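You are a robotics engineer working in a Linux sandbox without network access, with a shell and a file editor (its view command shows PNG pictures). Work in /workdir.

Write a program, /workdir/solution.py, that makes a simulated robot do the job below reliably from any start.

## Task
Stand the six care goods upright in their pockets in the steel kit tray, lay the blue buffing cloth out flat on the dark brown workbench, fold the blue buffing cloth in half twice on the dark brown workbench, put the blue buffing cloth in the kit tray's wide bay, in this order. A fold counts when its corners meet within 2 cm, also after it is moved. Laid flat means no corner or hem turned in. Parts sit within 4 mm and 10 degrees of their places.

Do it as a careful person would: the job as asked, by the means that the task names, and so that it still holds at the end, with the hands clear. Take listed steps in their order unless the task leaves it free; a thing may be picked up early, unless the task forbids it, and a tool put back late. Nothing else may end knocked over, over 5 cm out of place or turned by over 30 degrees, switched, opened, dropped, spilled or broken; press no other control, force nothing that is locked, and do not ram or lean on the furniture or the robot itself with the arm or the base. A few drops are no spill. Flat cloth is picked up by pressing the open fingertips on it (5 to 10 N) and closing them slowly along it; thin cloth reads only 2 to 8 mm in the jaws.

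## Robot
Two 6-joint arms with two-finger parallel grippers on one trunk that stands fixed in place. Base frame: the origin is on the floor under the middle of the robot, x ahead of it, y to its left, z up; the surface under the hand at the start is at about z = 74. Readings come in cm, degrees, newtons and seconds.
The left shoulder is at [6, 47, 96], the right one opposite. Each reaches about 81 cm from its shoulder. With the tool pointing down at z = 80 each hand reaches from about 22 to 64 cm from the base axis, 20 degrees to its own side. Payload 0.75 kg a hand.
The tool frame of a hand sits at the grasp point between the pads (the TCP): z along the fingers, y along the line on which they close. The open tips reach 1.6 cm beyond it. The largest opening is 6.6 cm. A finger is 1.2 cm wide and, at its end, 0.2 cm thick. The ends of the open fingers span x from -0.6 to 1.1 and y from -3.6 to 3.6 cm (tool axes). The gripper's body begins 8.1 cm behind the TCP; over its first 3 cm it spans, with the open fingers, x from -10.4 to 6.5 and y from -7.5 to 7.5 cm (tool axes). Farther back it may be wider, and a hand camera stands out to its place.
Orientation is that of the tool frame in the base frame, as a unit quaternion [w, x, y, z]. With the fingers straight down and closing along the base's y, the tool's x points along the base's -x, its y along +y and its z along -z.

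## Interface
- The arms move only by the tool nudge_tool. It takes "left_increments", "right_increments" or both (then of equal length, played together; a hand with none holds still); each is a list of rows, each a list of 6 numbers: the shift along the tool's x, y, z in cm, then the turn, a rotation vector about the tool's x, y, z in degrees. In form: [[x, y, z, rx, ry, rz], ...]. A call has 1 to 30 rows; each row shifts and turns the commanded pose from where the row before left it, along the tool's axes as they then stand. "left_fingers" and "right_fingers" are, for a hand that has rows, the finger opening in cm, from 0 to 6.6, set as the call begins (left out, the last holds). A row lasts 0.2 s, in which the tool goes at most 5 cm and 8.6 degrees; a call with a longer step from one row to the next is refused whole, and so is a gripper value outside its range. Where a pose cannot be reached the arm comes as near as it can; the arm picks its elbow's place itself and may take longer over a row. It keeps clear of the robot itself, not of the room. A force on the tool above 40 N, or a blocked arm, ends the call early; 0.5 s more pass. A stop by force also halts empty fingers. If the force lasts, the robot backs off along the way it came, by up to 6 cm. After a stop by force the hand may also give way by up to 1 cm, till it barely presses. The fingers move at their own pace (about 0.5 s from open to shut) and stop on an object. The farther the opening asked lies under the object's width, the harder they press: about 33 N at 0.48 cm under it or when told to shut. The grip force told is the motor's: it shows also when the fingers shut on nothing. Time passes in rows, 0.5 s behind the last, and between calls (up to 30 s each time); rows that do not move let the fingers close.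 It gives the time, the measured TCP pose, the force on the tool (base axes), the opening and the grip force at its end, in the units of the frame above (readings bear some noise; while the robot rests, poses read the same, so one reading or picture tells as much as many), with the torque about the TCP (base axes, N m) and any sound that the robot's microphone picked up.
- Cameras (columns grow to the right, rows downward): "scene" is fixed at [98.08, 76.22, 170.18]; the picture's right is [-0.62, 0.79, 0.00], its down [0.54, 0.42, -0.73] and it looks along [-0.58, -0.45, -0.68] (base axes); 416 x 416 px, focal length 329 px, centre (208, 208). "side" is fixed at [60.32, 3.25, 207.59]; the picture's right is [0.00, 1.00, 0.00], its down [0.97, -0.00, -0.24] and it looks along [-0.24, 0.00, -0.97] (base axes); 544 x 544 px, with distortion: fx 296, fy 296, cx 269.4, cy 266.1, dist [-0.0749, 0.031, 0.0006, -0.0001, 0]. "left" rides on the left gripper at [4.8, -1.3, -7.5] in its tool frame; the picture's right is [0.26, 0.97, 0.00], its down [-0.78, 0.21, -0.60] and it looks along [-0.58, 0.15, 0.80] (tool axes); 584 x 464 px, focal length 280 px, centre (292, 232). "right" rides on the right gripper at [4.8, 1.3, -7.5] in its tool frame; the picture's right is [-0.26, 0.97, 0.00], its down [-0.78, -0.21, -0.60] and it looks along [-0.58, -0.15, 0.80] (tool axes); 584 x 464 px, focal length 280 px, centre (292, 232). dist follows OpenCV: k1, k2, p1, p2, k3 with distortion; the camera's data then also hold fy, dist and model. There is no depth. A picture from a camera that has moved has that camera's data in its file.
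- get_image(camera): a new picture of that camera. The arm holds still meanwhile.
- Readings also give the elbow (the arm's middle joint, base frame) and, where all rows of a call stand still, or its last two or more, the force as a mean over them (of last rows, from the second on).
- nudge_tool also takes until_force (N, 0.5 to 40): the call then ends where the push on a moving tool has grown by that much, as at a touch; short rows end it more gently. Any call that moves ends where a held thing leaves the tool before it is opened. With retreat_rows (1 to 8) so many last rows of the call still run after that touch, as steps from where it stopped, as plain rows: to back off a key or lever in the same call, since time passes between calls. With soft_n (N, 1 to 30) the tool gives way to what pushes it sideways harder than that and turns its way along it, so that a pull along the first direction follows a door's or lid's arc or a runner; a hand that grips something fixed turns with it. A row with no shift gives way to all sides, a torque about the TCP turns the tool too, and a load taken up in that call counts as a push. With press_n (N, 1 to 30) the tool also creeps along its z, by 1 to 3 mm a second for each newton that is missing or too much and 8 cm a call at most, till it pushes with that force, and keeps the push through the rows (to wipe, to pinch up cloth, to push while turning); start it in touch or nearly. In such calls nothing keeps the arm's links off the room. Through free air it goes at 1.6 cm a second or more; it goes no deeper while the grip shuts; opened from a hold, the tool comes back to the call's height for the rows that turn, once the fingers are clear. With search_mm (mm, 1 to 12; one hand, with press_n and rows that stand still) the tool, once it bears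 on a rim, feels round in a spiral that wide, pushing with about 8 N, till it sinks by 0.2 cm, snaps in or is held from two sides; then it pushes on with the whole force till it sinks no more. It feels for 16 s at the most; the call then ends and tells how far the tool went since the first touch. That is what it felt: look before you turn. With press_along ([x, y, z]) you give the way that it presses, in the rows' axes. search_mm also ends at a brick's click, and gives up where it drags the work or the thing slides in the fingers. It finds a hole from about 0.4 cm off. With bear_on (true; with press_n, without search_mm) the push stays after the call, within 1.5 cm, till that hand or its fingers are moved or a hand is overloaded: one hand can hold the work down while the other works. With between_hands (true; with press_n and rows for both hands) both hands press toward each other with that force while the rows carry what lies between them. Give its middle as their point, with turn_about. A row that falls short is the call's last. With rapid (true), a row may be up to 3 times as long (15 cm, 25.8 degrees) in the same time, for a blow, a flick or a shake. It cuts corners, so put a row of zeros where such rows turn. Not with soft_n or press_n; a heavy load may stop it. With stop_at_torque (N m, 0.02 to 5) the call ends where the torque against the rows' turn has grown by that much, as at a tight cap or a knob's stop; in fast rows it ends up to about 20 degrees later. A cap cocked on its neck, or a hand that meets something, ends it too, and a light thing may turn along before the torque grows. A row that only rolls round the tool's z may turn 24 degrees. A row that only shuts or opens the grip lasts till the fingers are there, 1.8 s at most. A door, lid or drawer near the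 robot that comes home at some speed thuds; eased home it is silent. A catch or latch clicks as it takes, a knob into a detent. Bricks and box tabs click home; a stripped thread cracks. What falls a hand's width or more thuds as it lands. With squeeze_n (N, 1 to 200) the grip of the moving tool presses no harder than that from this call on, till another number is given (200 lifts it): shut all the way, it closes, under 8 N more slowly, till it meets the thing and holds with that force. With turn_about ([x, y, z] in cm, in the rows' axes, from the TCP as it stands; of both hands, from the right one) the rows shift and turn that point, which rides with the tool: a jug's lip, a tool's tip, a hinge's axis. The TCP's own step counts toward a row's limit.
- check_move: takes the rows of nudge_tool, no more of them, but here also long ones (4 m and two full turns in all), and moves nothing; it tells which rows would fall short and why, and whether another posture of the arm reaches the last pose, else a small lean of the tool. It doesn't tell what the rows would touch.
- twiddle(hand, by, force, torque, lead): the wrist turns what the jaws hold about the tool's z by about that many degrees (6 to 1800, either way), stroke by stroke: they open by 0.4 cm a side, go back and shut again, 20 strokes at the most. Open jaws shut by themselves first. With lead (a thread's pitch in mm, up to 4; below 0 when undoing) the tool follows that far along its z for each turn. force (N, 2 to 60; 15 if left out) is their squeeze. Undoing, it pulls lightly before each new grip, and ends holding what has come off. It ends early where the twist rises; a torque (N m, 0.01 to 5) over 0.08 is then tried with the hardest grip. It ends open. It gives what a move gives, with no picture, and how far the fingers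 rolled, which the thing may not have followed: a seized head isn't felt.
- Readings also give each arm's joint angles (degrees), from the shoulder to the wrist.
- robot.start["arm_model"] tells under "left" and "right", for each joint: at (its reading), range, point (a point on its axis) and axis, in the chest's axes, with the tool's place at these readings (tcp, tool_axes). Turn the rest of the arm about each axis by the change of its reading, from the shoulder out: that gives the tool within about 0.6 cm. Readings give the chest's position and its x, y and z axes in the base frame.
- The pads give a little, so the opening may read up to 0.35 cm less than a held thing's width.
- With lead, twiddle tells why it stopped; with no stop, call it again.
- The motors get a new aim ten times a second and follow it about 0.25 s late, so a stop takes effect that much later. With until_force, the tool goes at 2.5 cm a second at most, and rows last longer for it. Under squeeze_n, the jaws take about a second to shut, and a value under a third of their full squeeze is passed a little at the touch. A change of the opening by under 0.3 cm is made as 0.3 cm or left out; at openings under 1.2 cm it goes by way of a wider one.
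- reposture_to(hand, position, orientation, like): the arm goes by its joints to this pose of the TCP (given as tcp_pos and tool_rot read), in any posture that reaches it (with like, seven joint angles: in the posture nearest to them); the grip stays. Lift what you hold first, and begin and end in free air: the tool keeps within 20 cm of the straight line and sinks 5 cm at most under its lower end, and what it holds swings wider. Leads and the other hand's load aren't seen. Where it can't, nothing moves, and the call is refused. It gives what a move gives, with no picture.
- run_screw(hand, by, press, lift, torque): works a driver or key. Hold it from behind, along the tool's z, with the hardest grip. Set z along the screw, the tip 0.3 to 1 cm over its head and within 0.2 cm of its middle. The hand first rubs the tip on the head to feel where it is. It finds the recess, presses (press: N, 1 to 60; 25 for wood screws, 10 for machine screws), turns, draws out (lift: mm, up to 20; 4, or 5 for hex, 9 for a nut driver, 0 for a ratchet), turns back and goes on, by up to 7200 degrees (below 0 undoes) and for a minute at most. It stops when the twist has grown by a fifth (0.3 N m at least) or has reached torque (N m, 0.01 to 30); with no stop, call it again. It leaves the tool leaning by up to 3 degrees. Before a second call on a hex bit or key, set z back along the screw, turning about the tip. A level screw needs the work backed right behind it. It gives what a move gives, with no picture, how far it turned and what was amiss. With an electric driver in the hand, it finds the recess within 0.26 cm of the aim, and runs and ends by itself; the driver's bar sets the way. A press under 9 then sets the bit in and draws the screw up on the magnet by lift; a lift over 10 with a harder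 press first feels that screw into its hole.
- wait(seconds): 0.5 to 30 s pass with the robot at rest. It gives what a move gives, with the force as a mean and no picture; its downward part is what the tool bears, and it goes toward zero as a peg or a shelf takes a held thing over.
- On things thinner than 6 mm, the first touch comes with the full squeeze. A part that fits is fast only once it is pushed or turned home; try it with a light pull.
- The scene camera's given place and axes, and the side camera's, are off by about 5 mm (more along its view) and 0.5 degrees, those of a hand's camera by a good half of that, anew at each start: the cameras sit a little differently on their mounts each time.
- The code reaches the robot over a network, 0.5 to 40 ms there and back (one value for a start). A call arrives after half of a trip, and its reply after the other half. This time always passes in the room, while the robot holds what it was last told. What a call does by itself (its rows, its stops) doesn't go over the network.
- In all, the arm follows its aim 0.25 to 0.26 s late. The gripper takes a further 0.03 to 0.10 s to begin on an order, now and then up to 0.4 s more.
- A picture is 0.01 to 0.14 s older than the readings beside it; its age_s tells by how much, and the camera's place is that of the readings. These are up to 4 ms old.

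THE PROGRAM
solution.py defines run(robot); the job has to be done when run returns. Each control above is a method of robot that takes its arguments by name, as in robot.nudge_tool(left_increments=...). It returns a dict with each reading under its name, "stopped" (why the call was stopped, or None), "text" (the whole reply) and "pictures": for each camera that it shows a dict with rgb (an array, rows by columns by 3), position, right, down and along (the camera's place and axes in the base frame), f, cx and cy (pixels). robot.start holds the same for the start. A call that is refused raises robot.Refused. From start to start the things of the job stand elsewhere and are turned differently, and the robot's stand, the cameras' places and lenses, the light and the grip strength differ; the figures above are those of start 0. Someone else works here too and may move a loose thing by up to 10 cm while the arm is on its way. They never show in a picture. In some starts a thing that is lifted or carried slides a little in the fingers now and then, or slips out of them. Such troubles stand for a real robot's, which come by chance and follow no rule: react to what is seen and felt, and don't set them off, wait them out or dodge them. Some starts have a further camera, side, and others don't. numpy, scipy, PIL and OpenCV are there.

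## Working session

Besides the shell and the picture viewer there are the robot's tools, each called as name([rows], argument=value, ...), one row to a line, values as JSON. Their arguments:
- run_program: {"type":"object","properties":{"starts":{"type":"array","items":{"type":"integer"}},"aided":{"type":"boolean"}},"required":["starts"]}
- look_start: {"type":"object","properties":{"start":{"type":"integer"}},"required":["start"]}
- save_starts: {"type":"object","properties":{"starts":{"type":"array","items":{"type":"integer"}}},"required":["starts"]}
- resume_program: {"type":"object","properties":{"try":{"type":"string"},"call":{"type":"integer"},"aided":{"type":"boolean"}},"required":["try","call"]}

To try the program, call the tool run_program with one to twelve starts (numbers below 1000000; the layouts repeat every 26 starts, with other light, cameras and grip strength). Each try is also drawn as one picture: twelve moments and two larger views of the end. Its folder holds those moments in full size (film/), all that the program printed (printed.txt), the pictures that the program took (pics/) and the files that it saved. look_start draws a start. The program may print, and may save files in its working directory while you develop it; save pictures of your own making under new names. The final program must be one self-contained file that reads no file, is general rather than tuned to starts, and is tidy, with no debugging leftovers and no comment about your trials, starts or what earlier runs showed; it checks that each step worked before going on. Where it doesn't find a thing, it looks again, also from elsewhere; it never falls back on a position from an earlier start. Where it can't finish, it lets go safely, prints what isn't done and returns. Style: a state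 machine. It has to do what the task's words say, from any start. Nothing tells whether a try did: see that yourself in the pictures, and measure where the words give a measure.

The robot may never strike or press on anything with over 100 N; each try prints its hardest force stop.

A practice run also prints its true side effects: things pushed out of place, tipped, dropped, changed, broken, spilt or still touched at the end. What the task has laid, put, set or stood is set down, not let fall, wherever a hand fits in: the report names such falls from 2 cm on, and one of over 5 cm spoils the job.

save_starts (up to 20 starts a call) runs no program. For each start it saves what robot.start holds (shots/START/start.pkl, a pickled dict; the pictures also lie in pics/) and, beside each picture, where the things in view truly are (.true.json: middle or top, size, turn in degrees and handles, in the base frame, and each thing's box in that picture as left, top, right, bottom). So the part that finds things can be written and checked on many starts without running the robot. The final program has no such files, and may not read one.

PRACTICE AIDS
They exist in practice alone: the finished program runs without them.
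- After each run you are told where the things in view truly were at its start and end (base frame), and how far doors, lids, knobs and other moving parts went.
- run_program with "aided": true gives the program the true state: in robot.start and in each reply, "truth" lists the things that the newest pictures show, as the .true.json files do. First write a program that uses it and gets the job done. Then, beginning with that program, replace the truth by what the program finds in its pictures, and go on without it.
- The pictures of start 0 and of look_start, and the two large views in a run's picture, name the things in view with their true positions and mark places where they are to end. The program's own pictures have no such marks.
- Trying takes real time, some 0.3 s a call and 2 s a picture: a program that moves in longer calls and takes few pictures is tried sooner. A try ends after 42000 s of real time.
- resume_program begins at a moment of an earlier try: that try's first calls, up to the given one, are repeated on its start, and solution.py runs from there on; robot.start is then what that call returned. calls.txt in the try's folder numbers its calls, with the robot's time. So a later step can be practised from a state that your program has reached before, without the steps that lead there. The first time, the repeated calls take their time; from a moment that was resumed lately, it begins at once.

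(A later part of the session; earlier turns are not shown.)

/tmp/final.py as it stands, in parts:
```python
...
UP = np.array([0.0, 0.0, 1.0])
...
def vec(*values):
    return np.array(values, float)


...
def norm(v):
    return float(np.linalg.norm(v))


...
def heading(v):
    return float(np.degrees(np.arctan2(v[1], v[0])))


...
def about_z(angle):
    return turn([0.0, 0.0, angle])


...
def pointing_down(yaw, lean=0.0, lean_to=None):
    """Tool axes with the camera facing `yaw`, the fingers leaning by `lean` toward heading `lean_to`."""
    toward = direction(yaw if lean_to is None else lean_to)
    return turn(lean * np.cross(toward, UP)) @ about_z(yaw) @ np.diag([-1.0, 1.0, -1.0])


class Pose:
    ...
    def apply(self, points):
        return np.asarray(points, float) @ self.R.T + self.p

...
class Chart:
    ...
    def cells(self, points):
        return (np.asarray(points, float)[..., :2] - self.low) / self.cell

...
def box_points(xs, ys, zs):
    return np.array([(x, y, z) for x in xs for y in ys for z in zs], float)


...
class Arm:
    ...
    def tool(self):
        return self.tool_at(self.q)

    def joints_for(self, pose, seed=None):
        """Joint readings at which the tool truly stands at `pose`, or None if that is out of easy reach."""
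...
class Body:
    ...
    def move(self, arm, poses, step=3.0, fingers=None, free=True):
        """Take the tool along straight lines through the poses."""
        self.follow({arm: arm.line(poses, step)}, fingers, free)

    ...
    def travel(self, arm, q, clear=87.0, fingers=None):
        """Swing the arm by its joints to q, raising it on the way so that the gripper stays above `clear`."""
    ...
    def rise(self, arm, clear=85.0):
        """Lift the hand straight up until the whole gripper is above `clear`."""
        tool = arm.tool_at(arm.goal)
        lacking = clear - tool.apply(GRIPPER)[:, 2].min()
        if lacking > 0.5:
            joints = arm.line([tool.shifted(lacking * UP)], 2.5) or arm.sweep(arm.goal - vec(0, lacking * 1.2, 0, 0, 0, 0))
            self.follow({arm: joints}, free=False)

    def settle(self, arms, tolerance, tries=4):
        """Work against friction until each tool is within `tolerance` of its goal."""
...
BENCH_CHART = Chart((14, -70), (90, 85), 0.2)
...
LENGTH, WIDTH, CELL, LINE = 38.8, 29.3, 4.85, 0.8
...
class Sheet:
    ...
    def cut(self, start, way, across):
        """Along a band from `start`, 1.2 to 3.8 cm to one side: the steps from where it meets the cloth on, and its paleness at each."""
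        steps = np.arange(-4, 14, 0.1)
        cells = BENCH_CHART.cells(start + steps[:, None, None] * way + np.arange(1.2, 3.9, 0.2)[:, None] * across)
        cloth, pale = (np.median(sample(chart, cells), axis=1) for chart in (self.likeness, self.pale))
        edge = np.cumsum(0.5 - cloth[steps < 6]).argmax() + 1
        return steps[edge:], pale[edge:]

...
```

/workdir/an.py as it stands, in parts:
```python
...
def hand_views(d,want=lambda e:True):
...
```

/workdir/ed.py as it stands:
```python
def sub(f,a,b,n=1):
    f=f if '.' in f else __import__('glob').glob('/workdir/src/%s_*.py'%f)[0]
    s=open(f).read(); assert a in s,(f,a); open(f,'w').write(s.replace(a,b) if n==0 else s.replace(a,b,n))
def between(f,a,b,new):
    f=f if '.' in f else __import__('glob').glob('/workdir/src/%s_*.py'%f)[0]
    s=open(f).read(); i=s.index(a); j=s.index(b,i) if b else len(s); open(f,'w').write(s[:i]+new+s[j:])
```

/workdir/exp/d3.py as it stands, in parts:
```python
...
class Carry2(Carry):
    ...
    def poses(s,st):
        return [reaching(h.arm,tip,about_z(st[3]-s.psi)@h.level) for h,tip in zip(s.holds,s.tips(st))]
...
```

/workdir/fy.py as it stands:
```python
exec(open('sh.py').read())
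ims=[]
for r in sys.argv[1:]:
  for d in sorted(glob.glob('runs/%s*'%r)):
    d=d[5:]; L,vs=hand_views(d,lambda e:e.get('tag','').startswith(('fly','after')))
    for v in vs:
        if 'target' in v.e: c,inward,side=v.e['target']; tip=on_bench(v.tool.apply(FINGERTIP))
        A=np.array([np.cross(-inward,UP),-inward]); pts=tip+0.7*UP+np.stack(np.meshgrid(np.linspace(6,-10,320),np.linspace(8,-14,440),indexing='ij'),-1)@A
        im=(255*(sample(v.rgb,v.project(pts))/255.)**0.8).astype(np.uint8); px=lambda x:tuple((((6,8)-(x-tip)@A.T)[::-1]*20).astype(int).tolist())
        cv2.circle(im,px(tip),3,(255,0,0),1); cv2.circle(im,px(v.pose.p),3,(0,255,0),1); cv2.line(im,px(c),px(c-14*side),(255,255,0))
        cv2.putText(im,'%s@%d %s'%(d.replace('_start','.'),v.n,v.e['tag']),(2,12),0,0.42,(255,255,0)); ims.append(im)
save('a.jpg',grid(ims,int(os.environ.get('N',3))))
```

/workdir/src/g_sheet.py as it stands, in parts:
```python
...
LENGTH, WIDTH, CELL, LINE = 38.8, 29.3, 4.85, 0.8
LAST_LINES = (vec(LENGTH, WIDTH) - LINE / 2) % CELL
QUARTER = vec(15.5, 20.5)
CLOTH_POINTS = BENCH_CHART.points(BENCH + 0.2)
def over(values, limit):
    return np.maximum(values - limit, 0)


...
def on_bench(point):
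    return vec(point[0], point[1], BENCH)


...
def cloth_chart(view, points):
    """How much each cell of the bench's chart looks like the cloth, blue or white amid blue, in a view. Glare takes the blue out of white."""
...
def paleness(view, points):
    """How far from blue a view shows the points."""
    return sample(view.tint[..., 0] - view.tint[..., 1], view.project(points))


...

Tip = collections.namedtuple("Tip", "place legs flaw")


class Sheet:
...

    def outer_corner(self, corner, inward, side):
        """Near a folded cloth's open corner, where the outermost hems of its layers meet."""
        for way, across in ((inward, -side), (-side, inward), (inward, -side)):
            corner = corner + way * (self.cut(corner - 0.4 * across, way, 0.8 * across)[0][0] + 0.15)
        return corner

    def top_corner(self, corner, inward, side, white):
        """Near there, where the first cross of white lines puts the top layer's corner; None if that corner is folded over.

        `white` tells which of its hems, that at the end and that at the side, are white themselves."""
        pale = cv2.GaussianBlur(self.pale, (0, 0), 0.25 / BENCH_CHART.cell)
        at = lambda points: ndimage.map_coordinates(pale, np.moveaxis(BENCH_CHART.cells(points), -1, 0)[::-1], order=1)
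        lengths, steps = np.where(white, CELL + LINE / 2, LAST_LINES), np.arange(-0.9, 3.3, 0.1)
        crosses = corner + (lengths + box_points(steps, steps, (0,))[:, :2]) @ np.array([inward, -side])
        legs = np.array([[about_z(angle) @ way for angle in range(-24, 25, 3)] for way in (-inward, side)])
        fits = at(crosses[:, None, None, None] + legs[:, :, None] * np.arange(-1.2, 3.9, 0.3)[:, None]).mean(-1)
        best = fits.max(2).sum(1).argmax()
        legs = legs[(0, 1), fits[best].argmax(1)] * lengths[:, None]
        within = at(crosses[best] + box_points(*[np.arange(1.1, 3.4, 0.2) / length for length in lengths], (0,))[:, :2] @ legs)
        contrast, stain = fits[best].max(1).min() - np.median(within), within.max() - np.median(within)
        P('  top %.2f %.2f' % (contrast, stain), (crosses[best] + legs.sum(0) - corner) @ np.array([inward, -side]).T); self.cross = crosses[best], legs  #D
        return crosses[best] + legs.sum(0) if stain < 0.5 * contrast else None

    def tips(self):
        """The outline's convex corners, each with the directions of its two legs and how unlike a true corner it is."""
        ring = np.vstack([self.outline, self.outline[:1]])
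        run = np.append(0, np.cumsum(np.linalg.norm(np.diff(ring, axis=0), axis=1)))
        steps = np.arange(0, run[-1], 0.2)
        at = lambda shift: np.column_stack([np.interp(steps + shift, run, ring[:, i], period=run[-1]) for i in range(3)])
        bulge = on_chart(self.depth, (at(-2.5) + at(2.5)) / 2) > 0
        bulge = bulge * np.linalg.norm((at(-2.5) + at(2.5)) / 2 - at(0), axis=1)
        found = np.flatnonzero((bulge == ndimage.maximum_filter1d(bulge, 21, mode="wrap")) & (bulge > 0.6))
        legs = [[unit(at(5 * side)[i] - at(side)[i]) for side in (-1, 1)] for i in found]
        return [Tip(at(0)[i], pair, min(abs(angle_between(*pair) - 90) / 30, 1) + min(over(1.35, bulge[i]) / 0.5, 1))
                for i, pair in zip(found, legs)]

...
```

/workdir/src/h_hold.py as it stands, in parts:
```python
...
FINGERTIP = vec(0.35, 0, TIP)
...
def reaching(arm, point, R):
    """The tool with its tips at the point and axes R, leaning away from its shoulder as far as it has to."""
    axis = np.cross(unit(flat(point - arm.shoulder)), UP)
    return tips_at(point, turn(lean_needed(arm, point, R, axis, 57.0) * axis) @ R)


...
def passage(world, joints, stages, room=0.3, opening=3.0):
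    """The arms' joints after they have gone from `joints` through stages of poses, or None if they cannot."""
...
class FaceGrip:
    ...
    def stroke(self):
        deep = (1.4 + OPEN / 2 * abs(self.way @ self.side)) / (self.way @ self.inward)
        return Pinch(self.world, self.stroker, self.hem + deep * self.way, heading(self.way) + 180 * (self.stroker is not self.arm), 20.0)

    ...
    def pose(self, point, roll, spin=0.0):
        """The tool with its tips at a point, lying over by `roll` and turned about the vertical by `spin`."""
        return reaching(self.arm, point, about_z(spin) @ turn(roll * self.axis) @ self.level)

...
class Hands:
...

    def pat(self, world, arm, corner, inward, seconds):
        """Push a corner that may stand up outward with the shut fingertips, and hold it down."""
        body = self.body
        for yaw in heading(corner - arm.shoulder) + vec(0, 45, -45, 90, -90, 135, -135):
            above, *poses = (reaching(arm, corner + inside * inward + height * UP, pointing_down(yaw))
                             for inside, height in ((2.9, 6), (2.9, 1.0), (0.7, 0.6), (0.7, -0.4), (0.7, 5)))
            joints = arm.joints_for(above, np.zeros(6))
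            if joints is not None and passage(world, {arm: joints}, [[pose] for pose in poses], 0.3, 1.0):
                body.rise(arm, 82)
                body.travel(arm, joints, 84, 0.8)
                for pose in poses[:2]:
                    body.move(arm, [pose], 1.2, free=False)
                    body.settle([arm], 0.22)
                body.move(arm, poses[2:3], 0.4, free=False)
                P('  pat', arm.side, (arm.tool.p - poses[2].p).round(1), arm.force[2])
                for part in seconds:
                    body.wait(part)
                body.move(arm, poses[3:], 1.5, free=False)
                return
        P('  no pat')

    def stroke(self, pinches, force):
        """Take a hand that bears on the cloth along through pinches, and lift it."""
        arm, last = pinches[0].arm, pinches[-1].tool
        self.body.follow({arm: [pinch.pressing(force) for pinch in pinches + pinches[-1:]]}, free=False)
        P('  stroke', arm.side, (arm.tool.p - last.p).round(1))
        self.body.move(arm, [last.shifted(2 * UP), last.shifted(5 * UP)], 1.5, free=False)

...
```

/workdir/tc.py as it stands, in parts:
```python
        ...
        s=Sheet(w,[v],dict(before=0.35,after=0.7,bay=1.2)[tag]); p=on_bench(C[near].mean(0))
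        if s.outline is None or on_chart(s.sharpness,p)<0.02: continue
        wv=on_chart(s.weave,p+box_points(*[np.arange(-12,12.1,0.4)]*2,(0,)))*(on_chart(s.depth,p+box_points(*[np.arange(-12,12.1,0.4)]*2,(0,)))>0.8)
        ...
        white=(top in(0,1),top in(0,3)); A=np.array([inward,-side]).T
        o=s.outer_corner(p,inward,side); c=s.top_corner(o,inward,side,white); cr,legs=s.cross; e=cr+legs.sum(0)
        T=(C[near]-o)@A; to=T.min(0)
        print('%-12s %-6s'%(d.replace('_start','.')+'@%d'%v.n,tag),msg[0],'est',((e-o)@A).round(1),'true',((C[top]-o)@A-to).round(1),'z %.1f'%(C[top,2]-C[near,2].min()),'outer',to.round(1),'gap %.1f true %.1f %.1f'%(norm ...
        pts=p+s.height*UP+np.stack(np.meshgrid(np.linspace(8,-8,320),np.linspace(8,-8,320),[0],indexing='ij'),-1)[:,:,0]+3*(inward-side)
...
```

```bash
cd /workdir && python3 - <<'E'
from ed import *
between('g','    def outer_corner(self','    def tips(self)','''    def outer_corner(self, corner, inward, side):
        """Near a folded cloth's open corner, where the outermost hems of its layers meet."""
        for way, across in ((inward, -side), (-side, inward), (inward, -side)):
            corner = corner + way * (self.cut(corner, way, across)[0][0] - 0.05)
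        return corner

    def top_corner(self, corner, inward, side, white):
        """Near there, where the first cross of white lines puts the top layer's corner, and whether it is folded over instead.

        `white` tells which of its hems, that at the end and that at the side, are white themselves."""
        pale = (self.pale - np.median(self.pale[self.mask > 0])) * (self.depth > 0.2)
        pale = cv2.GaussianBlur(pale, (0, 0), 0.25 / BENCH_CHART.cell)
        at = lambda points: ndimage.map_coordinates(pale, np.moveaxis(BENCH_CHART.cells(points), -1, 0)[::-1], order=1)
        lengths, offsets = first_lines(white), box_points(*[np.arange(-0.9, 3.3, 0.1)] * 2, (0,))[:, :2]
        crosses = corner + (lengths + offsets) @ np.array([inward, -side])
        legs = np.array([[about_z(angle) @ way for angle in range(-24, 25, 3)] for way in (-inward, side)])
        fits = at(crosses[:, None, None, None] + legs[:, :, None] * np.arange(-1.8, 3.9, 0.3)[:, None]).mean(-1)
        best = (fits.max(2).sum(1) - 0.02 * np.linalg.norm(offsets, axis=1)).argmax()
        legs = legs[(0, 1), fits[best].argmax(1)]
        within = at(crosses[best] + box_points(*[np.arange(1.1, 3.7, 0.2)] * 2, (0,))[:, :2] @ legs)
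        contrast, stain = fits[best].max(1).min() - np.median(within), within.max() - np.median(within)
        P('  top %.2f %.2f' % (contrast, stain), (crosses[best] + lengths @ legs - corner) @ np.array([inward, -side]).T); self.cross = crosses[best], legs * lengths[:, None]  #D
        return crosses[best] + lengths @ legs, stain > 0.55 * contrast

    def layers(self, corner, inward, side, white):
        """Both of these."""
        outer = self.outer_corner(corner, inward, side)
        return Layers(outer, *self.top_corner(outer, inward, side, white))

''')
sub('g','''Tip = collections.namedtuple("Tip", "place legs flaw")
''','''def first_lines(white):
    """How far the first white lines are from a corner's short and long hem, by whether these are white themselves."""
    return np.where(white, CELL + LINE / 2, (vec(LENGTH, WIDTH) - LINE / 2) % CELL)


def shortfall(view, tip, along, white):
    """How far a strip's end, held low by the fingers at `tip`, has yet to go `along` to the hem that lies beneath it.

    The held hem shows edge-on, so it is placed by the white lines behind the fingers, where they lie lowest and look nearest."""
    across = np.cross(along, UP) * np.sign(np.cross(along, UP) @ (view.pose.p - tip))
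    patch = lambda steps, band, height: on_bench(tip) + height * UP + steps[:, None, None] * along + band[:, None] * across
    behind, ahead = np.arange(-14.6, -4.9, 0.1), np.arange(0.5, 9, 0.2)
    pale = paleness(view, patch(behind, np.arange(-1.5, 3.5, 0.25), 0.7))
    waves = np.exp(2j * np.pi * (behind + first_lines(white)[0] - 2.1) / CELL) @ over(pale, np.median(pale, axis=0)) ** 2
    waves = waves[np.abs(waves) >= 0.4 * np.median(np.abs(waves))]
    held = 2.1 + (np.angle(waves.sum()) + np.percentile(np.angle(waves * waves.sum().conj()), 80)) / (2 * np.pi) * CELL
    cloth = np.median(cloth_chart(view, patch(ahead, np.arange(0.6, 3.2, 0.2), 0.2)), axis=1)
    beneath = ahead[np.cumsum(cloth - 0.3).argmax()]
    P('  held hem %.1f beneath %.1f' % (held, beneath), ''.join('%d' % (9 * x) for x in cloth))
    return beneath - held


Tip = collections.namedtuple("Tip", "place legs flaw")


class Layers(collections.namedtuple("Layers", "outer top flap")):
    """What shows of the layers at a folded cloth's open corner."""

    def meet_within(self, gap):
        return norm(self.outer - self.top) < gap and not self.flap
''')
sub('g','LAST_LINES = (vec(LENGTH, WIDTH) - LINE / 2) % CELL\n','')
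between('h','    def pat(self','    def stroke(self, pinches','''    def pat(self, world, arm, corner, inward, start):
        """Push a corner that may stand up outward with the shut fingertips, from so far inside it, and press it down."""
        body = self.body
        for yaw in heading(corner - arm.shoulder) + vec(0, 45, -45, 90, -90, 135, -135):
            above, *poses = (reaching(arm, corner + inside * inward + height * UP, pointing_down(yaw))
                             for inside, height in ((start, 6), (start, 1.2), (0.8, 0.95), (0.8, 0.0), (0.8, 5)))
            joints = arm.joints_for(above, np.zeros(6))
            if joints is not None and passage(world, {arm: joints}, [[pose] for pose in poses], 0.3, 1.0):
                body.rise(arm, 82)
                body.travel(arm, joints, 84, 0.8)
                body.move(arm, poses[:1], 1.5)
                body.settle([arm], 0.25, 2)
                P('  pat', arm.side, (arm.tool.p - poses[0].p).round(1), arm.force[2])
                body.move(arm, poses[1:3], 0.5, free=False)
                P('  pat', arm.side, (arm.tool.p - poses[2].p).round(1), arm.force[2])
                body.move(arm, poses[3:], 1.5, free=False)
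                return
        P('  no pat')

''')
E
sed -i 's/o=s.outer_corner(p,inward,side); c=s.top_corner(o,inward,side,white)/o,c,fl=s.layers(p,inward,side,white)/; s/(c is None)/int(fl)/; s/<0.02: continue/<0.028: continue/' tc.py; python3 tc.py before,after,bay 179_ 182_ 183_ | cut -c1-135; cat >> fy.py <<'E'
def P(*a): print(*a)
for r in sys.argv[1:]:
  for d in sorted(glob.glob('runs/%s*'%r)):
    for v in hand_views(d[5:],lambda e:e.get('tag','').startswith('fly'))[1]: print(v.n,shortfall(v,v.tool.apply(FINGERTIP),-v.e['target'][1],v.e.get('white',(False,True))))
E
python3 fy.py 184_
```

```text
179.44@752   before   top 0.50 0.11 est [ 0.2 -0.1] true [-0.  0.] z 0.0 outer [-0.   0.1] gap 0.2 true 1.3 1.5  sh 0.038 [0.2 0.2]
179.44@775   after    top 0.50 0.03 est [0.3 1.3] true [0.6 1.5] z 1.3 outer [-0.1 -0.2] gap 1.3 true 1.5 2.0  sh 0.037 [0.2 0.2]
179.44@825   bay      top 0.49 0.02 est [0.6 1.2] true [0.5 1.3] z 0.6 outer [0.3 0. ] gap 1.3 true 1.3 1.4  sh 0.034 [0.3 0.1]
179.49@281   before   top 0.57 0.01 est [-0.2  0.1] true [0.2 0. ] z 0.1 outer [-0.   0.2] gap 0.2 true 0.2 0.2  sh 0.038 [0.2 0.2]
179.49@301   after    top 0.51 0.01 est [0.5 0.5] true [0.3 0.5] z 1.4 outer [ 0.  -0.1] gap 0.7 true 0.6 1.4  sh 0.038 [0.2 0.2]
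179.49@347   bay      top 0.50 0.02 est [0.6 0.5] true [0.3 0.6] z 0.9 outer [0. 0.] gap 0.8 true 0.6 1.0  sh 0.031 [0.4 0.1]
182.102@548  before   top 0.50 0.01 est [ 0.4 -0. ] true [ 0.9 -0. ] z 0.0 outer [-0.4  0.6] gap 0.4 true 1.0 1.0  sh 0.041 [0.2 0. ]
182.102@568  after    top 0.51 0.02 est [1.8 1.1] true [1.8 1.1] z 0.7 outer [-0.1 -0.1] gap 2.1 true 1.9 2.0  sh 0.041 [0.3 0.1]
182.102@605  bay      top 0.50 0.05 est [0.9 0.4] true [1.1 0.8] z 0.7 outer [ 0.2 -0.2] gap 1.0 true 2.4 2.4  sh 0.034 [ 0.3 -0.1]
182.89@868   before   top 0.59 0.08 est [0.6 0.9] true [0.4 1.2] z 1.5 outer [0.1 0.5] gap 1.1 true 1.3 2.0  sh 0.044 [0.  0.2]
182.89@890   after    top 0.39 0.32 est [1.9 2.1] true [1.9 3.4] z 0.7 outer [0.1 0.2] gap 2.8 true 3.8 3.9 FLAP sh 0.045 [0.1 0.1]
182.92@1254  before   top 0.52 0.03 est [ 0.3 -0.1] true [1.1 0.4] z 0.8 outer [-0.  0.] gap 0.4 true 1.1 1.4  sh 0.046 [-0.   0.1]
182.92@1276  after    top 0.49 0.03 est [1.2 1. ] true [1.4 1. ] z 1.7 outer [-0.  -0.5] gap 1.6 true 1.6 2.3  sh 0.048 [0.  0.1]
182.92@1319  bay      top 0.48 0.02 est [0.9 0.7] true [1.6 0.9] z 1.5 outer [-0.2  0.3] gap 1.2 true 1.8 2.0  sh 0.032 [0.3 0.1]
182.96@613   before   top 0.54 0.04 est [0.3 0.2] true [ 0.8 -0. ] z 0.3 outer [-0.1 -0.3] gap 0.4 true 1.1 1.2  sh 0.041 [0.  0.2]
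182.96@636   after    top 0.47 0.27 est [1.3 0.2] true [1.7 2.2] z 1.8 outer [ 0.1 -0.2] gap 1.3 true 2.8 3.4 FLAP sh 0.042 [0.1 0.2]
183.109@425  before   top 0.52 0.02 est [0.1 0.6] true [0.3 0.7] z 0.5 outer [-0.1  0.4] gap 0.6 true 0.7 0.9  sh 0.045 [ 0.1 -0. ]
183.109@447  after    top 0.47 0.47 est [0.8 0.5] true [2.6 3.3] z 2.3 outer [0.4 0.3] gap 0.9 true 3.7 4.3 FLAP sh 0.046 [ 0.1 -0.1]
183.113@214  before   top 0.58 0.02 est [-0.3  2.2] true [0.  2.6] z 0.1 outer [-0.7 -0. ] gap 2.2 true 2.7 2.7  sh 0.039 [0.2 0.2]
183.113@237  after    top 0.43 0.08 est [1.1 1.9] true [0. 2.] z 0.5 outer [-0.4  0. ] gap 2.2 true 2.6 2.6  sh 0.038 [0.3 0.2]
183.116@320  before   top 0.54 0.02 est [0.5 0.5] true [0.4 0.6] z 0.5 outer [-0.1  0.3] gap 0.7 true 0.7 0.9  sh 0.045 [0.  0.1]
183.116@342  after    top 0.50 0.02 est [0.6 1.6] true [0.4 1.8] z 0.4 outer [0.1 0.1] gap 1.7 true 2.6 2.6  sh 0.046 [0.1 0.2]
  held hem 2.0 beneath 3.9 0599999766669996650000000000000000000000000
232 1.9057788991094875
  held hem 1.9 beneath 3.7 5999986555599954500000000000000000000000000
234 1.785994621701048
  held hem 2.6 beneath 4.1 8634999999976679775000000000000000000000000
236 1.4711164992216959
  held hem 3.0 beneath 0.5 0012201300000000000000000000000000000000000
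238 -2.4721464612890536
```

```bash
cd /workdir && wc -l src/*.py && cat src/k_cloth.py
```

```text
   187 src/a_base.py
   188 src/b_cam.py
   373 src/c_arm.py
   297 src/d_tray.py
    36 src/dev.py
    86 src/dev2.py
   143 src/dev3.py
   239 src/e_goods.py
   359 src/f_plan.py
   269 src/g_sheet.py
   479 src/h_hold.py
   345 src/i_lay.py
   420 src/j_job.py
   383 src/k_cloth.py
  3804 total


CLOTH_STEPS = ["lay the cloth out flat", "fold it in half", "fold it in half again", "put it in the wide bay"]


class ClothJob(Machine):
    """Goes through the cloth's steps, looking at it after each. `done` counts those that hold; a spoilt one sets it back."""

    def __init__(self, job):
        super().__init__()
        self.job, self.body, self.world = job, job.body, job.world
        self.left, self.right = self.arms = job.body.arms
        self.hands = Hands(job.body, job.calibration)
        self.lookouts, self.sheet, self.done, self.holds, self.last_held = [], None, 0, [None], None
        self.expected = CLOTH_POINTS[::8, ::8][self.world.to_cloth[::8, ::8] < 2]
        self.open_side = self.open_end = np.zeros(3)
        self.missed = False

    # looking

    def find_lookouts(self):
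        """Joints at which either hand looks down on the bench from high above, each with the view that it would have."""
        for arm in self.arms:
            for x, y, yaw, lean in itertools.product(range(26, 60, 8), range(-25, 66, 10), (0, -90), (0, 18)):
                q = arm.joints_for(Pose((x, y * arm.sign, 106), pointing_down(yaw * arm.sign, lean)), np.zeros(6))
                if q is not None:
                    self.lookouts.append((arm, q, self.hands.outlook(arm, q)))

    def survey(self, wanted):
        """Look from above until the wanted points and the cloth's whole outline are charted. Returns the views."""
        sheet, views = Sheet(self.world), []
        for _ in range(12):
            groups = [wanted] if sheet.outline is None else [wanted, sheet.outline[::8], sheet.unseen()[::4]]
            points = np.vstack(groups)
            lacking = lambda shown: over(1, shown / 0.013)
            before = lacking(on_chart(sheet.sharpness, points))
            gains = [over(before, lacking(sharpness(view, points))).sum() * (1 - norm(arm.tool.p - view.pose.p) / 200)
                     for arm, _, view in self.lookouts]
            if max(gains) < (0.5 if len(sheet.unseen()) else 2 + 0.02 * len(wanted)):
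                break
            arm, q, _ = self.lookouts[int(np.argmax(gains))]
            self.body.park(self.body.other(arm))
            self.body.rise(arm)
            self.body.travel(arm, q, fingers=OPEN)
            views.append(self.body.look(arm))
            sheet.add(views[-1])
        self.sheet = sheet
        return views

    def chart_bench(self):
        """Find the cloth, and where the bench has room for it."""
        if not self.lookouts:
            self.find_lookouts()
        self.job.locate_tray()
        wanted = box_points(np.arange(20, 74, 2.5), np.arange(-58, max(self.world.tray.p[1], 20) + 15 * self.attempts["search"], 2.5), (BENCH,))
        views = self.survey(wanted)
        if self.sheet.outline is None:
            if not self.attempt("search", 3):
                return None
            return self.chart_bench
        self.world.chart_rim(views)
        self.world.chart_room(views, self.sheet.mask > 0)
        return self.decide

    def inspect(self):
        self.survey(self.expected)
        return self.chart_bench if self.sheet.outline is None else self.decide

    def close_up(self, view, height):
        """The cloth as a single view shows it."""
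        sheet = Sheet(self.world, [view], height)
        if sheet.outline is None:
            raise Trouble("the cloth does not lie where it was seen")
        return sheet

    def lies_as(self, size, limits, corner=None):
        """Whether the cloth fills a rectangle of that size, within limits on how it strays."""
        strays = self.sheet.strays(size, corner or self.sheet.corner)
        P('  shape', self.sheet.rectangle()[1], np.round(strays, 2))
        return (strays < limits).all()

    def decide(self):
        """Go on from the last step whose result the bench shows."""
        self.expected = CLOTH_POINTS[::8, ::8][self.sheet.depth[::8, ::8] > -1]
        CLOTH('decide')
        SHOW(self)
        if self.done == 2 and self.lies_as(vec(WIDTH / 2, LENGTH), (1.5, 1.5, 2.8)) and self.creased_evenly():
            return self.fold_again
        if self.done == 3 and self.lies_as(vec(WIDTH / 2, LENGTH / 2), (1.8, 2.0, 2.5)):
            return self.stow
        self.done = 0
        if self.lies_as(vec(WIDTH, LENGTH), (1.4, 2.8, 1.3), self.sheet.hems_meet):
            return self.groom
        return self.pull if self.open_end.any() else self.lay_again()

    def creased_evenly(self):
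        """Whether the strip's crease lies on the cloth's middle line at both ends, so that its layers are equally wide."""
        frame = self.sheet.rectangle()[0]
        far = np.sign(frame.R[:, 0] @ self.open_side)
        return all([self.sheet.creased_on_line(self.sheet.corner(-far, left)[0], far * frame.R[:, 0], -left * frame.R[:, 1]) for left in (-1, 1)])

    def expect(self, lay, depth, length):
        self.expected = lay.frame.apply(box_points(*[np.arange(-size / 2, size / 2, 2.0) for size in (depth, length)], (0,)))

    def make_room(self, state):
        """The hands cannot go on where the cloth lies: begin again with `state`, and shun that place."""
        P('TROUBLE cramped', self.sheet.rectangle()[0].p)
        self.world.cramped.append(self.sheet.rectangle()[0].p)
        self.done = 0
        return state

    # laying it flat

    def take(self, carry, marks, sight):
        """Pinch the cloth with each hand in turn, after it has sighted it round a mark. Returns the carry as it is held."""
        pinches = {}
        order = sorted(zip(carry.pinches, marks), key=lambda pair: norm(pair[0].arm.tool.p - pair[0].point))
        self.body.park(self.body.other(order[0][0].arm))
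        for pinch, mark in order:
            inward = (carry.middle if carry.behind is None else carry.behind) - pinch.point
            pinches[pinch.arm] = self.hands.pinch(pinch.shifted(sight(self.sheet, pinch, mark)), inward)
        return Carry([pinches[arm] for arm in carry.arms], carry.behind)

    def spread(self):
        """Take the cloth by a long hem if one shows, else by its far ends, and lay it out.

        The same hold would leave the same flaws, so it changes from round to round."""
        if not self.attempt("spread", 120):
            return None
        world, sheet = self.world, self.sheet
        share, last = sheet.area / (LENGTH * WIDTH), self.holds[-1]
        doubtful = 6.5 if share > 0.62 else {"ends": 6.5, "hem": 3}.get(last, 5) if share > 0.36 else 0
        doubtful *= self.holds[-5:] != ["hem"] * 5
        hems = [entry for entry in long_hems(sheet, None if last in ("corner", "ends") else self.last_held)
                if entry[0] < doubtful + 4 * (share > 0.85)][:3]
        P('SPREAD area %.2f' % share, [(round(d, 1), a[:2].round(), b[:2].round()) for d, a, b in hems[:3]])
        drawn_out = last == "corner" or last != "ends" and norm(np.subtract(*far_ends(sheet))) > 42
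        if not hems and not drawn_out:
            return self.pull
        plans = (plan_spreading(world, self.arms, sheet, ends, True, turned) for turned in (False, True) for _, *ends in hems)
        plan = next(filter(None, plans), None)
        hold = "ends" if plan is None else "over" if plan.turned else "again" if share > 0.8 else "hem"
        if hems and plan is None:
            self.make_room(None)
        plan = plan or plan_spreading(world, self.arms, sheet, far_ends(sheet), False)
        return self.make_room(self.pull) if plan is None else self.lay_out(plan, hold)

    def turn_over(self):
        """Lay the cloth with its other face up. What curls downward tucks under at each landing; turned up, it opens."""
        if not self.attempt("spread", 120):
            return None
        plans = (plan_spreading(self.world, self.arms, self.sheet, ends, True, True) for doubt, *ends in long_hems(self.sheet, None)[:3] if doubt < 9)
        plan = next(filter(None, plans), None)
        return self.spread if plan is None else self.lay_out(plan, "over")

    def lay_out(self, plan, hold):
        """Take the cloth in both hands, stretch it and lay it down trailing."""
        hands, lay = self.hands, plan.lay
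        P(' plan', plan.ends[0][:2], plan.ends[1][:2], [(p.point[:2], round(p.yaw), p.lean) for p in plan.carry.pinches], 'lay', lay.frame.p[:2], round(heading(lay.frame.R[:, 0])), lay.way, 'hang', lay.hang, 'cost %.1f' % lay.cost, hold)
        carry = self.take(plan.carry, plan.ends, hands.sight)
        self.open_side = np.zeros(3)
        self.expect(lay, lay.hang + 2, plan.most + 3)
        hands.carry(carry, lay.lifting(carry, plan.least))
        span = hands.stretch(carry, 1.2 if plan.most - plan.least < 10 else 2.2, plan.most)
        self.holds.append(hold)
        self.last_held = lay.frame.apply((lay.end, 0, 0))
        *lowering, landing = lay.lowering(carry, span)
        if hold == "over":
            hands.carry(carry, lowering + [landing + vec(0, 0, 0.8, 0, 0)], 2.0)
        else:
            hands.carry(carry, lowering, 2.0)
            hands.iron(lay.ironing(carry, span))
        hands.let_go(carry, 4.5)
        return self.inspect

    def pull(self):
        """Take the cloth by a corner, to draw it out."""
        if not self.attempt("pull", 50):
            return None
        sheet = self.sheet
        middle = sheet.outline.mean(0)
        places = sorted(sheet.true_corners(), key=lambda place: (middle - place) @ (self.open_side + self.open_end))
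        self.open_side = self.open_end = np.zeros(3)
        found = Drawing(self.world, self.arms).hold_for(sheet, places + far_ends(sheet) + [middle])
        if found is None:
            raise Trouble("neither hand reaches the cloth")
        place, carry = found
        P('PULL', place[:2], carry.arms[0].side, round(carry.pinches[0].yaw))
        return self.draw_out(self.take(carry, [place], self.hands.sight))

    def draw_out(self, carry):
        """Lay the cloth that hangs from one hand out long on the open bench."""
        hands, lay = self.hands, Drawing(self.world, self.arms).lay_for(carry)
        if lay is None:
            raise Trouble("there is no room to draw the cloth out")
        self.expect(lay, 48, 24)
        hands.carry(carry, high_lifting(carry, lay))
        self.holds.append("corner")
        hands.carry(carry, lay.lowering(carry, 0)[:-1], 2.0)
        hands.iron(lay.ironing(carry, 0))
        hands.let_go(carry, 4.5)
        return self.inspect

    def groom(self):
        """Look closely at each corner, to see that none is turned in."""
        frame = self.sheet.rectangle()[0]
        for arm, far in itertools.product(sorted(self.arms, key=lambda arm: norm(arm.tool.p - frame.p)), (1, -1)):
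            corner, ways = self.sheet.hems_meet(far, arm.sign)[0], -(frame.R[:, :2] * (far, arm.sign)).T
            view, shift = self.hands.glance(self.sheet, arm, corner, ways[0], -ways[1])
            corner, missing = self.close_up(view, 0.15).turned_in(corner + shift, ways)
            P('  corner', arm.side, far, 'missing %.2f' % missing); LOG[-1].update(tag='set', at=corner + 3 * unit(ways.sum(0)), note='%.1f' % missing)
            if missing > 1.38:
                return self.lay_again()
        CLOTH('groomed')
        self.done, self.holds = 1, [None]
        return self.fold_once

    def lay_again(self):
        """A flaw that outlasts a laying is tucked under, and opens only with the cloth turned over."""
        return self.turn_over if self.holds[-1] == "again" and self.sheet.area > 0.8 * LENGTH * WIDTH else self.spread

    # folding it and putting it away

    def fold_once(self):
        """Lift the cloth by the middles of its short hems, so that its halves hang together, and lay it down as a strip.

        The half that ends beneath also makes the crease's loop, so it gets a little more of the width."""
        if not self.attempt("first fold", 25):
            return None
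        plan = plan_first_fold(self.world, self.arms, self.sheet)
        if plan is None:
            return self.make_room(self.spread)
        middles, carry, lay = plan
        P('FOLD1', [(p.point[:2], round(p.yaw), p.lean) for p in carry.pinches], 'lay', lay.frame.p[:2], round(heading(lay.frame.R[:, 0])), lay.way, 'cost %.1f' % lay.cost)
        carry = self.take(carry, middles, functools.partial(self.hands.sight_line, aside=-0.45 * lay.way))
        self.expect(lay, WIDTH / 2 + 3, LENGTH + 3)
        self.hands.carry(carry, lay.lifting(carry, carry.station[4]))
        span = self.hands.stretch(carry, 1.2, carry.station[4] + 2.5)
        self.hands.carry(carry, lay.lowering(carry, span), 2.0)
        self.hands.let_go(carry, 3.0)
        self.done = 2
        self.last_held = lay.frame.apply((lay.end, 0, 0))
        self.open_side = -lay.way * lay.frame.R[:, 0]
        return self.inspect

    def fold_again(self):
        """Take the strip's right end by its faces and turn it over onto the left end."""
        if not self.attempt("second fold", 40):
            return None
        sheet, arm = self.sheet, self.right
        frame = sheet.rectangle()[0]
        far = np.sign(frame.R[:, 0] @ self.open_side)
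        side, corners = far * frame.R[:, 0], [sheet.corner(far, left)[0] for left in (-1, 1)]
        grip = plan_second_fold(self.world, arm, corners, side)
        if grip is None:
            return self.make_room(self.spread)
        P('FOLD2', corners[0][:2], corners[1][:2], grip.facing, grip.askew, grip.stroke.lean)
        target = corners[1], -grip.inward, side
        view, shift = self.hands.glance(sheet, arm, *target)
        LOG[-1]['tag'] = 'before'
        before = Sheet(self.world, [view], 0.35)
        layers = before.layer_corners(*target)
        if norm(np.subtract(*layers)) > 1.8 or before.flap_at(layers[-1], *target[1:]):
            self.done = 0
            return self.spread
        grip = self.hands.take_by_faces(sheet, grip, 0.12)
        self.done, self.open_end = 0, grip.inward
        self.hands.lay_down(arm, *folding_over(grip, corners[1] + shift))
        self.expected = self.expected[(self.expected - frame.p) @ grip.inward > -2]
        after = Sheet(self.world, [self.hands.look_from(arm, view.q)], 0.6)
        layers += after.layer_corners(*target)
        LOG[-1]['tag'] = 'after'
        P('FOLD2 gap %.1f' % spatial.distance.pdist(layers).max(), 'over %.1f' % ((layers[3] - layers[1]) @ grip.inward))
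        CLOTH('free', grip)
        if spatial.distance.pdist(layers).max() < V.get('gap2', 2.1) and not after.flap_at(layers[-1], *target[1:]):
            self.done = 3
        return self.inspect

    def open_corner(self):
        """The folded cloth's open corner, the direction from its open end inward, and that toward its open side."""
        frame = self.sheet.rectangle()[0]
        far, left = np.sign(frame.R[:, 0] @ self.open_side), np.sign(frame.R[:, 1] @ self.open_end)
        return self.sheet.corner(far, left)[0], -left * frame.R[:, 1], far * frame.R[:, 0]

    def stow(self):
        """Take the folded cloth by its faces near its open corner and lay it in the bay."""
        if not self.attempt("stow", 60):
            return None
        body, hands, arm = self.body, self.hands, self.left
        self.job.locate_tray()
        found = plan_stowing_cloth(self.world, self.arms, *self.open_corner(), (5.9, 5.5, 5.1)[self.attempts["stow"] % 3])
        if found is None or self.attempts["stow"] % 4 == 0 and self.missed:
            self.missed = False
            return self.drag
        grip, plan = found
        P('STOW', grip.corner[:2], grip.facing, grip.askew, grip.stroker.side, grip.stroke.lean, 'chi', np.cross(grip.side, grip.inward)[2])
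        self.missed = True
        grip = hands.take_by_faces(self.sheet, grip, 0.335)
        self.missed, self.done = False, 0
        body.move(arm, plan.carrying, 2.5, free=False)
        body.wait(1.0)
        P('  opening', arm.opening)
        CLOTH('hang')
        hands.lay_down(arm, plan.laying, plan.leaving)
        CLOTH('down')
        self.open_side, self.open_end = (about_z(plan.spin) @ way for way in (self.open_side, self.open_end))
        return self.check_bay

    def drag(self):
        """Slide the folded cloth over the bench to where the hands have room to take it."""
        pinches = plan_dragging(self.world, self.arms, *self.open_corner())
        if pinches is None:
            return self.make_room(self.pull)
        first, last = pinches[0], pinches[-1]
        P('DRAG', first.arm.side, first.point[:2], last.point[:2], round(last.yaw - first.yaw))
        self.body.park(self.body.other(first.arm))
        self.hands.set_down_on(first, OPEN)
        self.hands.stroke(pinches, 4)
        spin = about_z(last.yaw - first.yaw)
        self.open_side, self.open_end = spin @ self.open_side, spin @ self.open_end
        self.expected = last.point + (self.expected - first.point) @ spin.T
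        return self.inspect

    def check_bay(self):
        """The job is done if the cloth lies within the bay with its corners together."""
        self.job.locate_tray()
        tray = self.world.tray
        points = tray.apply(box_points(BAY + np.linspace(-10, 10, 7), np.linspace(-12, 12, 7), (FLOOR,)))
        self.expected = points
        self.sheet = Sheet(self.world, [self.hands.look_from(self.left, self.hands.overlook(self.left, points, 87))], 1.2)
        LOG[-1]['tag'] = 'bay'
        CLOTH('FINAL')
        if self.sheet.outline is None:
            return self.inspect
        beyond = np.abs(tray.local(self.sheet.outline)[:, :2] - (BAY, 0)) - (BAY - STRIP_EDGE, TRAY_HALF[1])
        layers = self.sheet.layer_corners(*self.open_corner())
        P('BAY beyond', beyond.max(0), 'gap %.1f' % norm(np.subtract(*layers)))
        EXTRA(self, self.open_corner()[0] + UP)
        neat = norm(np.subtract(*layers)) < 1.8 and not self.sheet.flap_at(layers[-1], *self.open_corner()[1:])
        if beyond.max() < 0.8 and self.lies_as(vec(WIDTH / 2, LENGTH / 2), (2.0, 2.0, 2.5)) and neat and not OPT.get('again'):
            self.done = 4
            return None
        return self.inspect

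    # when a step fails

    def recover(self, state):
        if self.attempt("trouble", 60):
            return self.back_off
        return None if state == self.hands.put_back else self.hands.put_back

    def back_off(self):
        """Lay down what the hands still hold, and look again."""
        body, hands = self.body, self.hands
        holders = [arm for arm in self.arms if hands.holding(arm)]
        pinch = hands.pinches.pop(holders[0], None) if len(holders) == 1 else None
        if pinch and pinch.arm.tool.p[2] > BENCH + 12:
            free = body.other(pinch.arm)
            with contextlib.suppress(Slip):
                body.set_fingers([free], OPEN)
            body.park(free)
            carry = Carry([pinch], pinch.point - vec(0, 20 * pinch.arm.sign, 0))
            carry.station[2] = BENCH + 38
            return self.draw_out(carry)
        hands.put_back()
        return self.inspect

    def undone(self):
        return CLOTH_STEPS[self.done:]


def run(robot):
    goods = Job(robot)
    goods.run(goods.wake)
    cloth_undone = CLOTH_STEPS
    if goods.calibrated(goods.right) and all(thing.pocket is not None for thing in goods.world.things):
        cloth = ClothJob(goods)
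        cloth.run(cloth.chart_bench)
        cloth_undone = cloth.undone()
        goods.run(goods.survey)
    goods.run(goods.withdraw)
    undone = goods.undone() + cloth_undone
    print("Not done: %s." % "; ".join(undone) if undone else "The job is done.")
```

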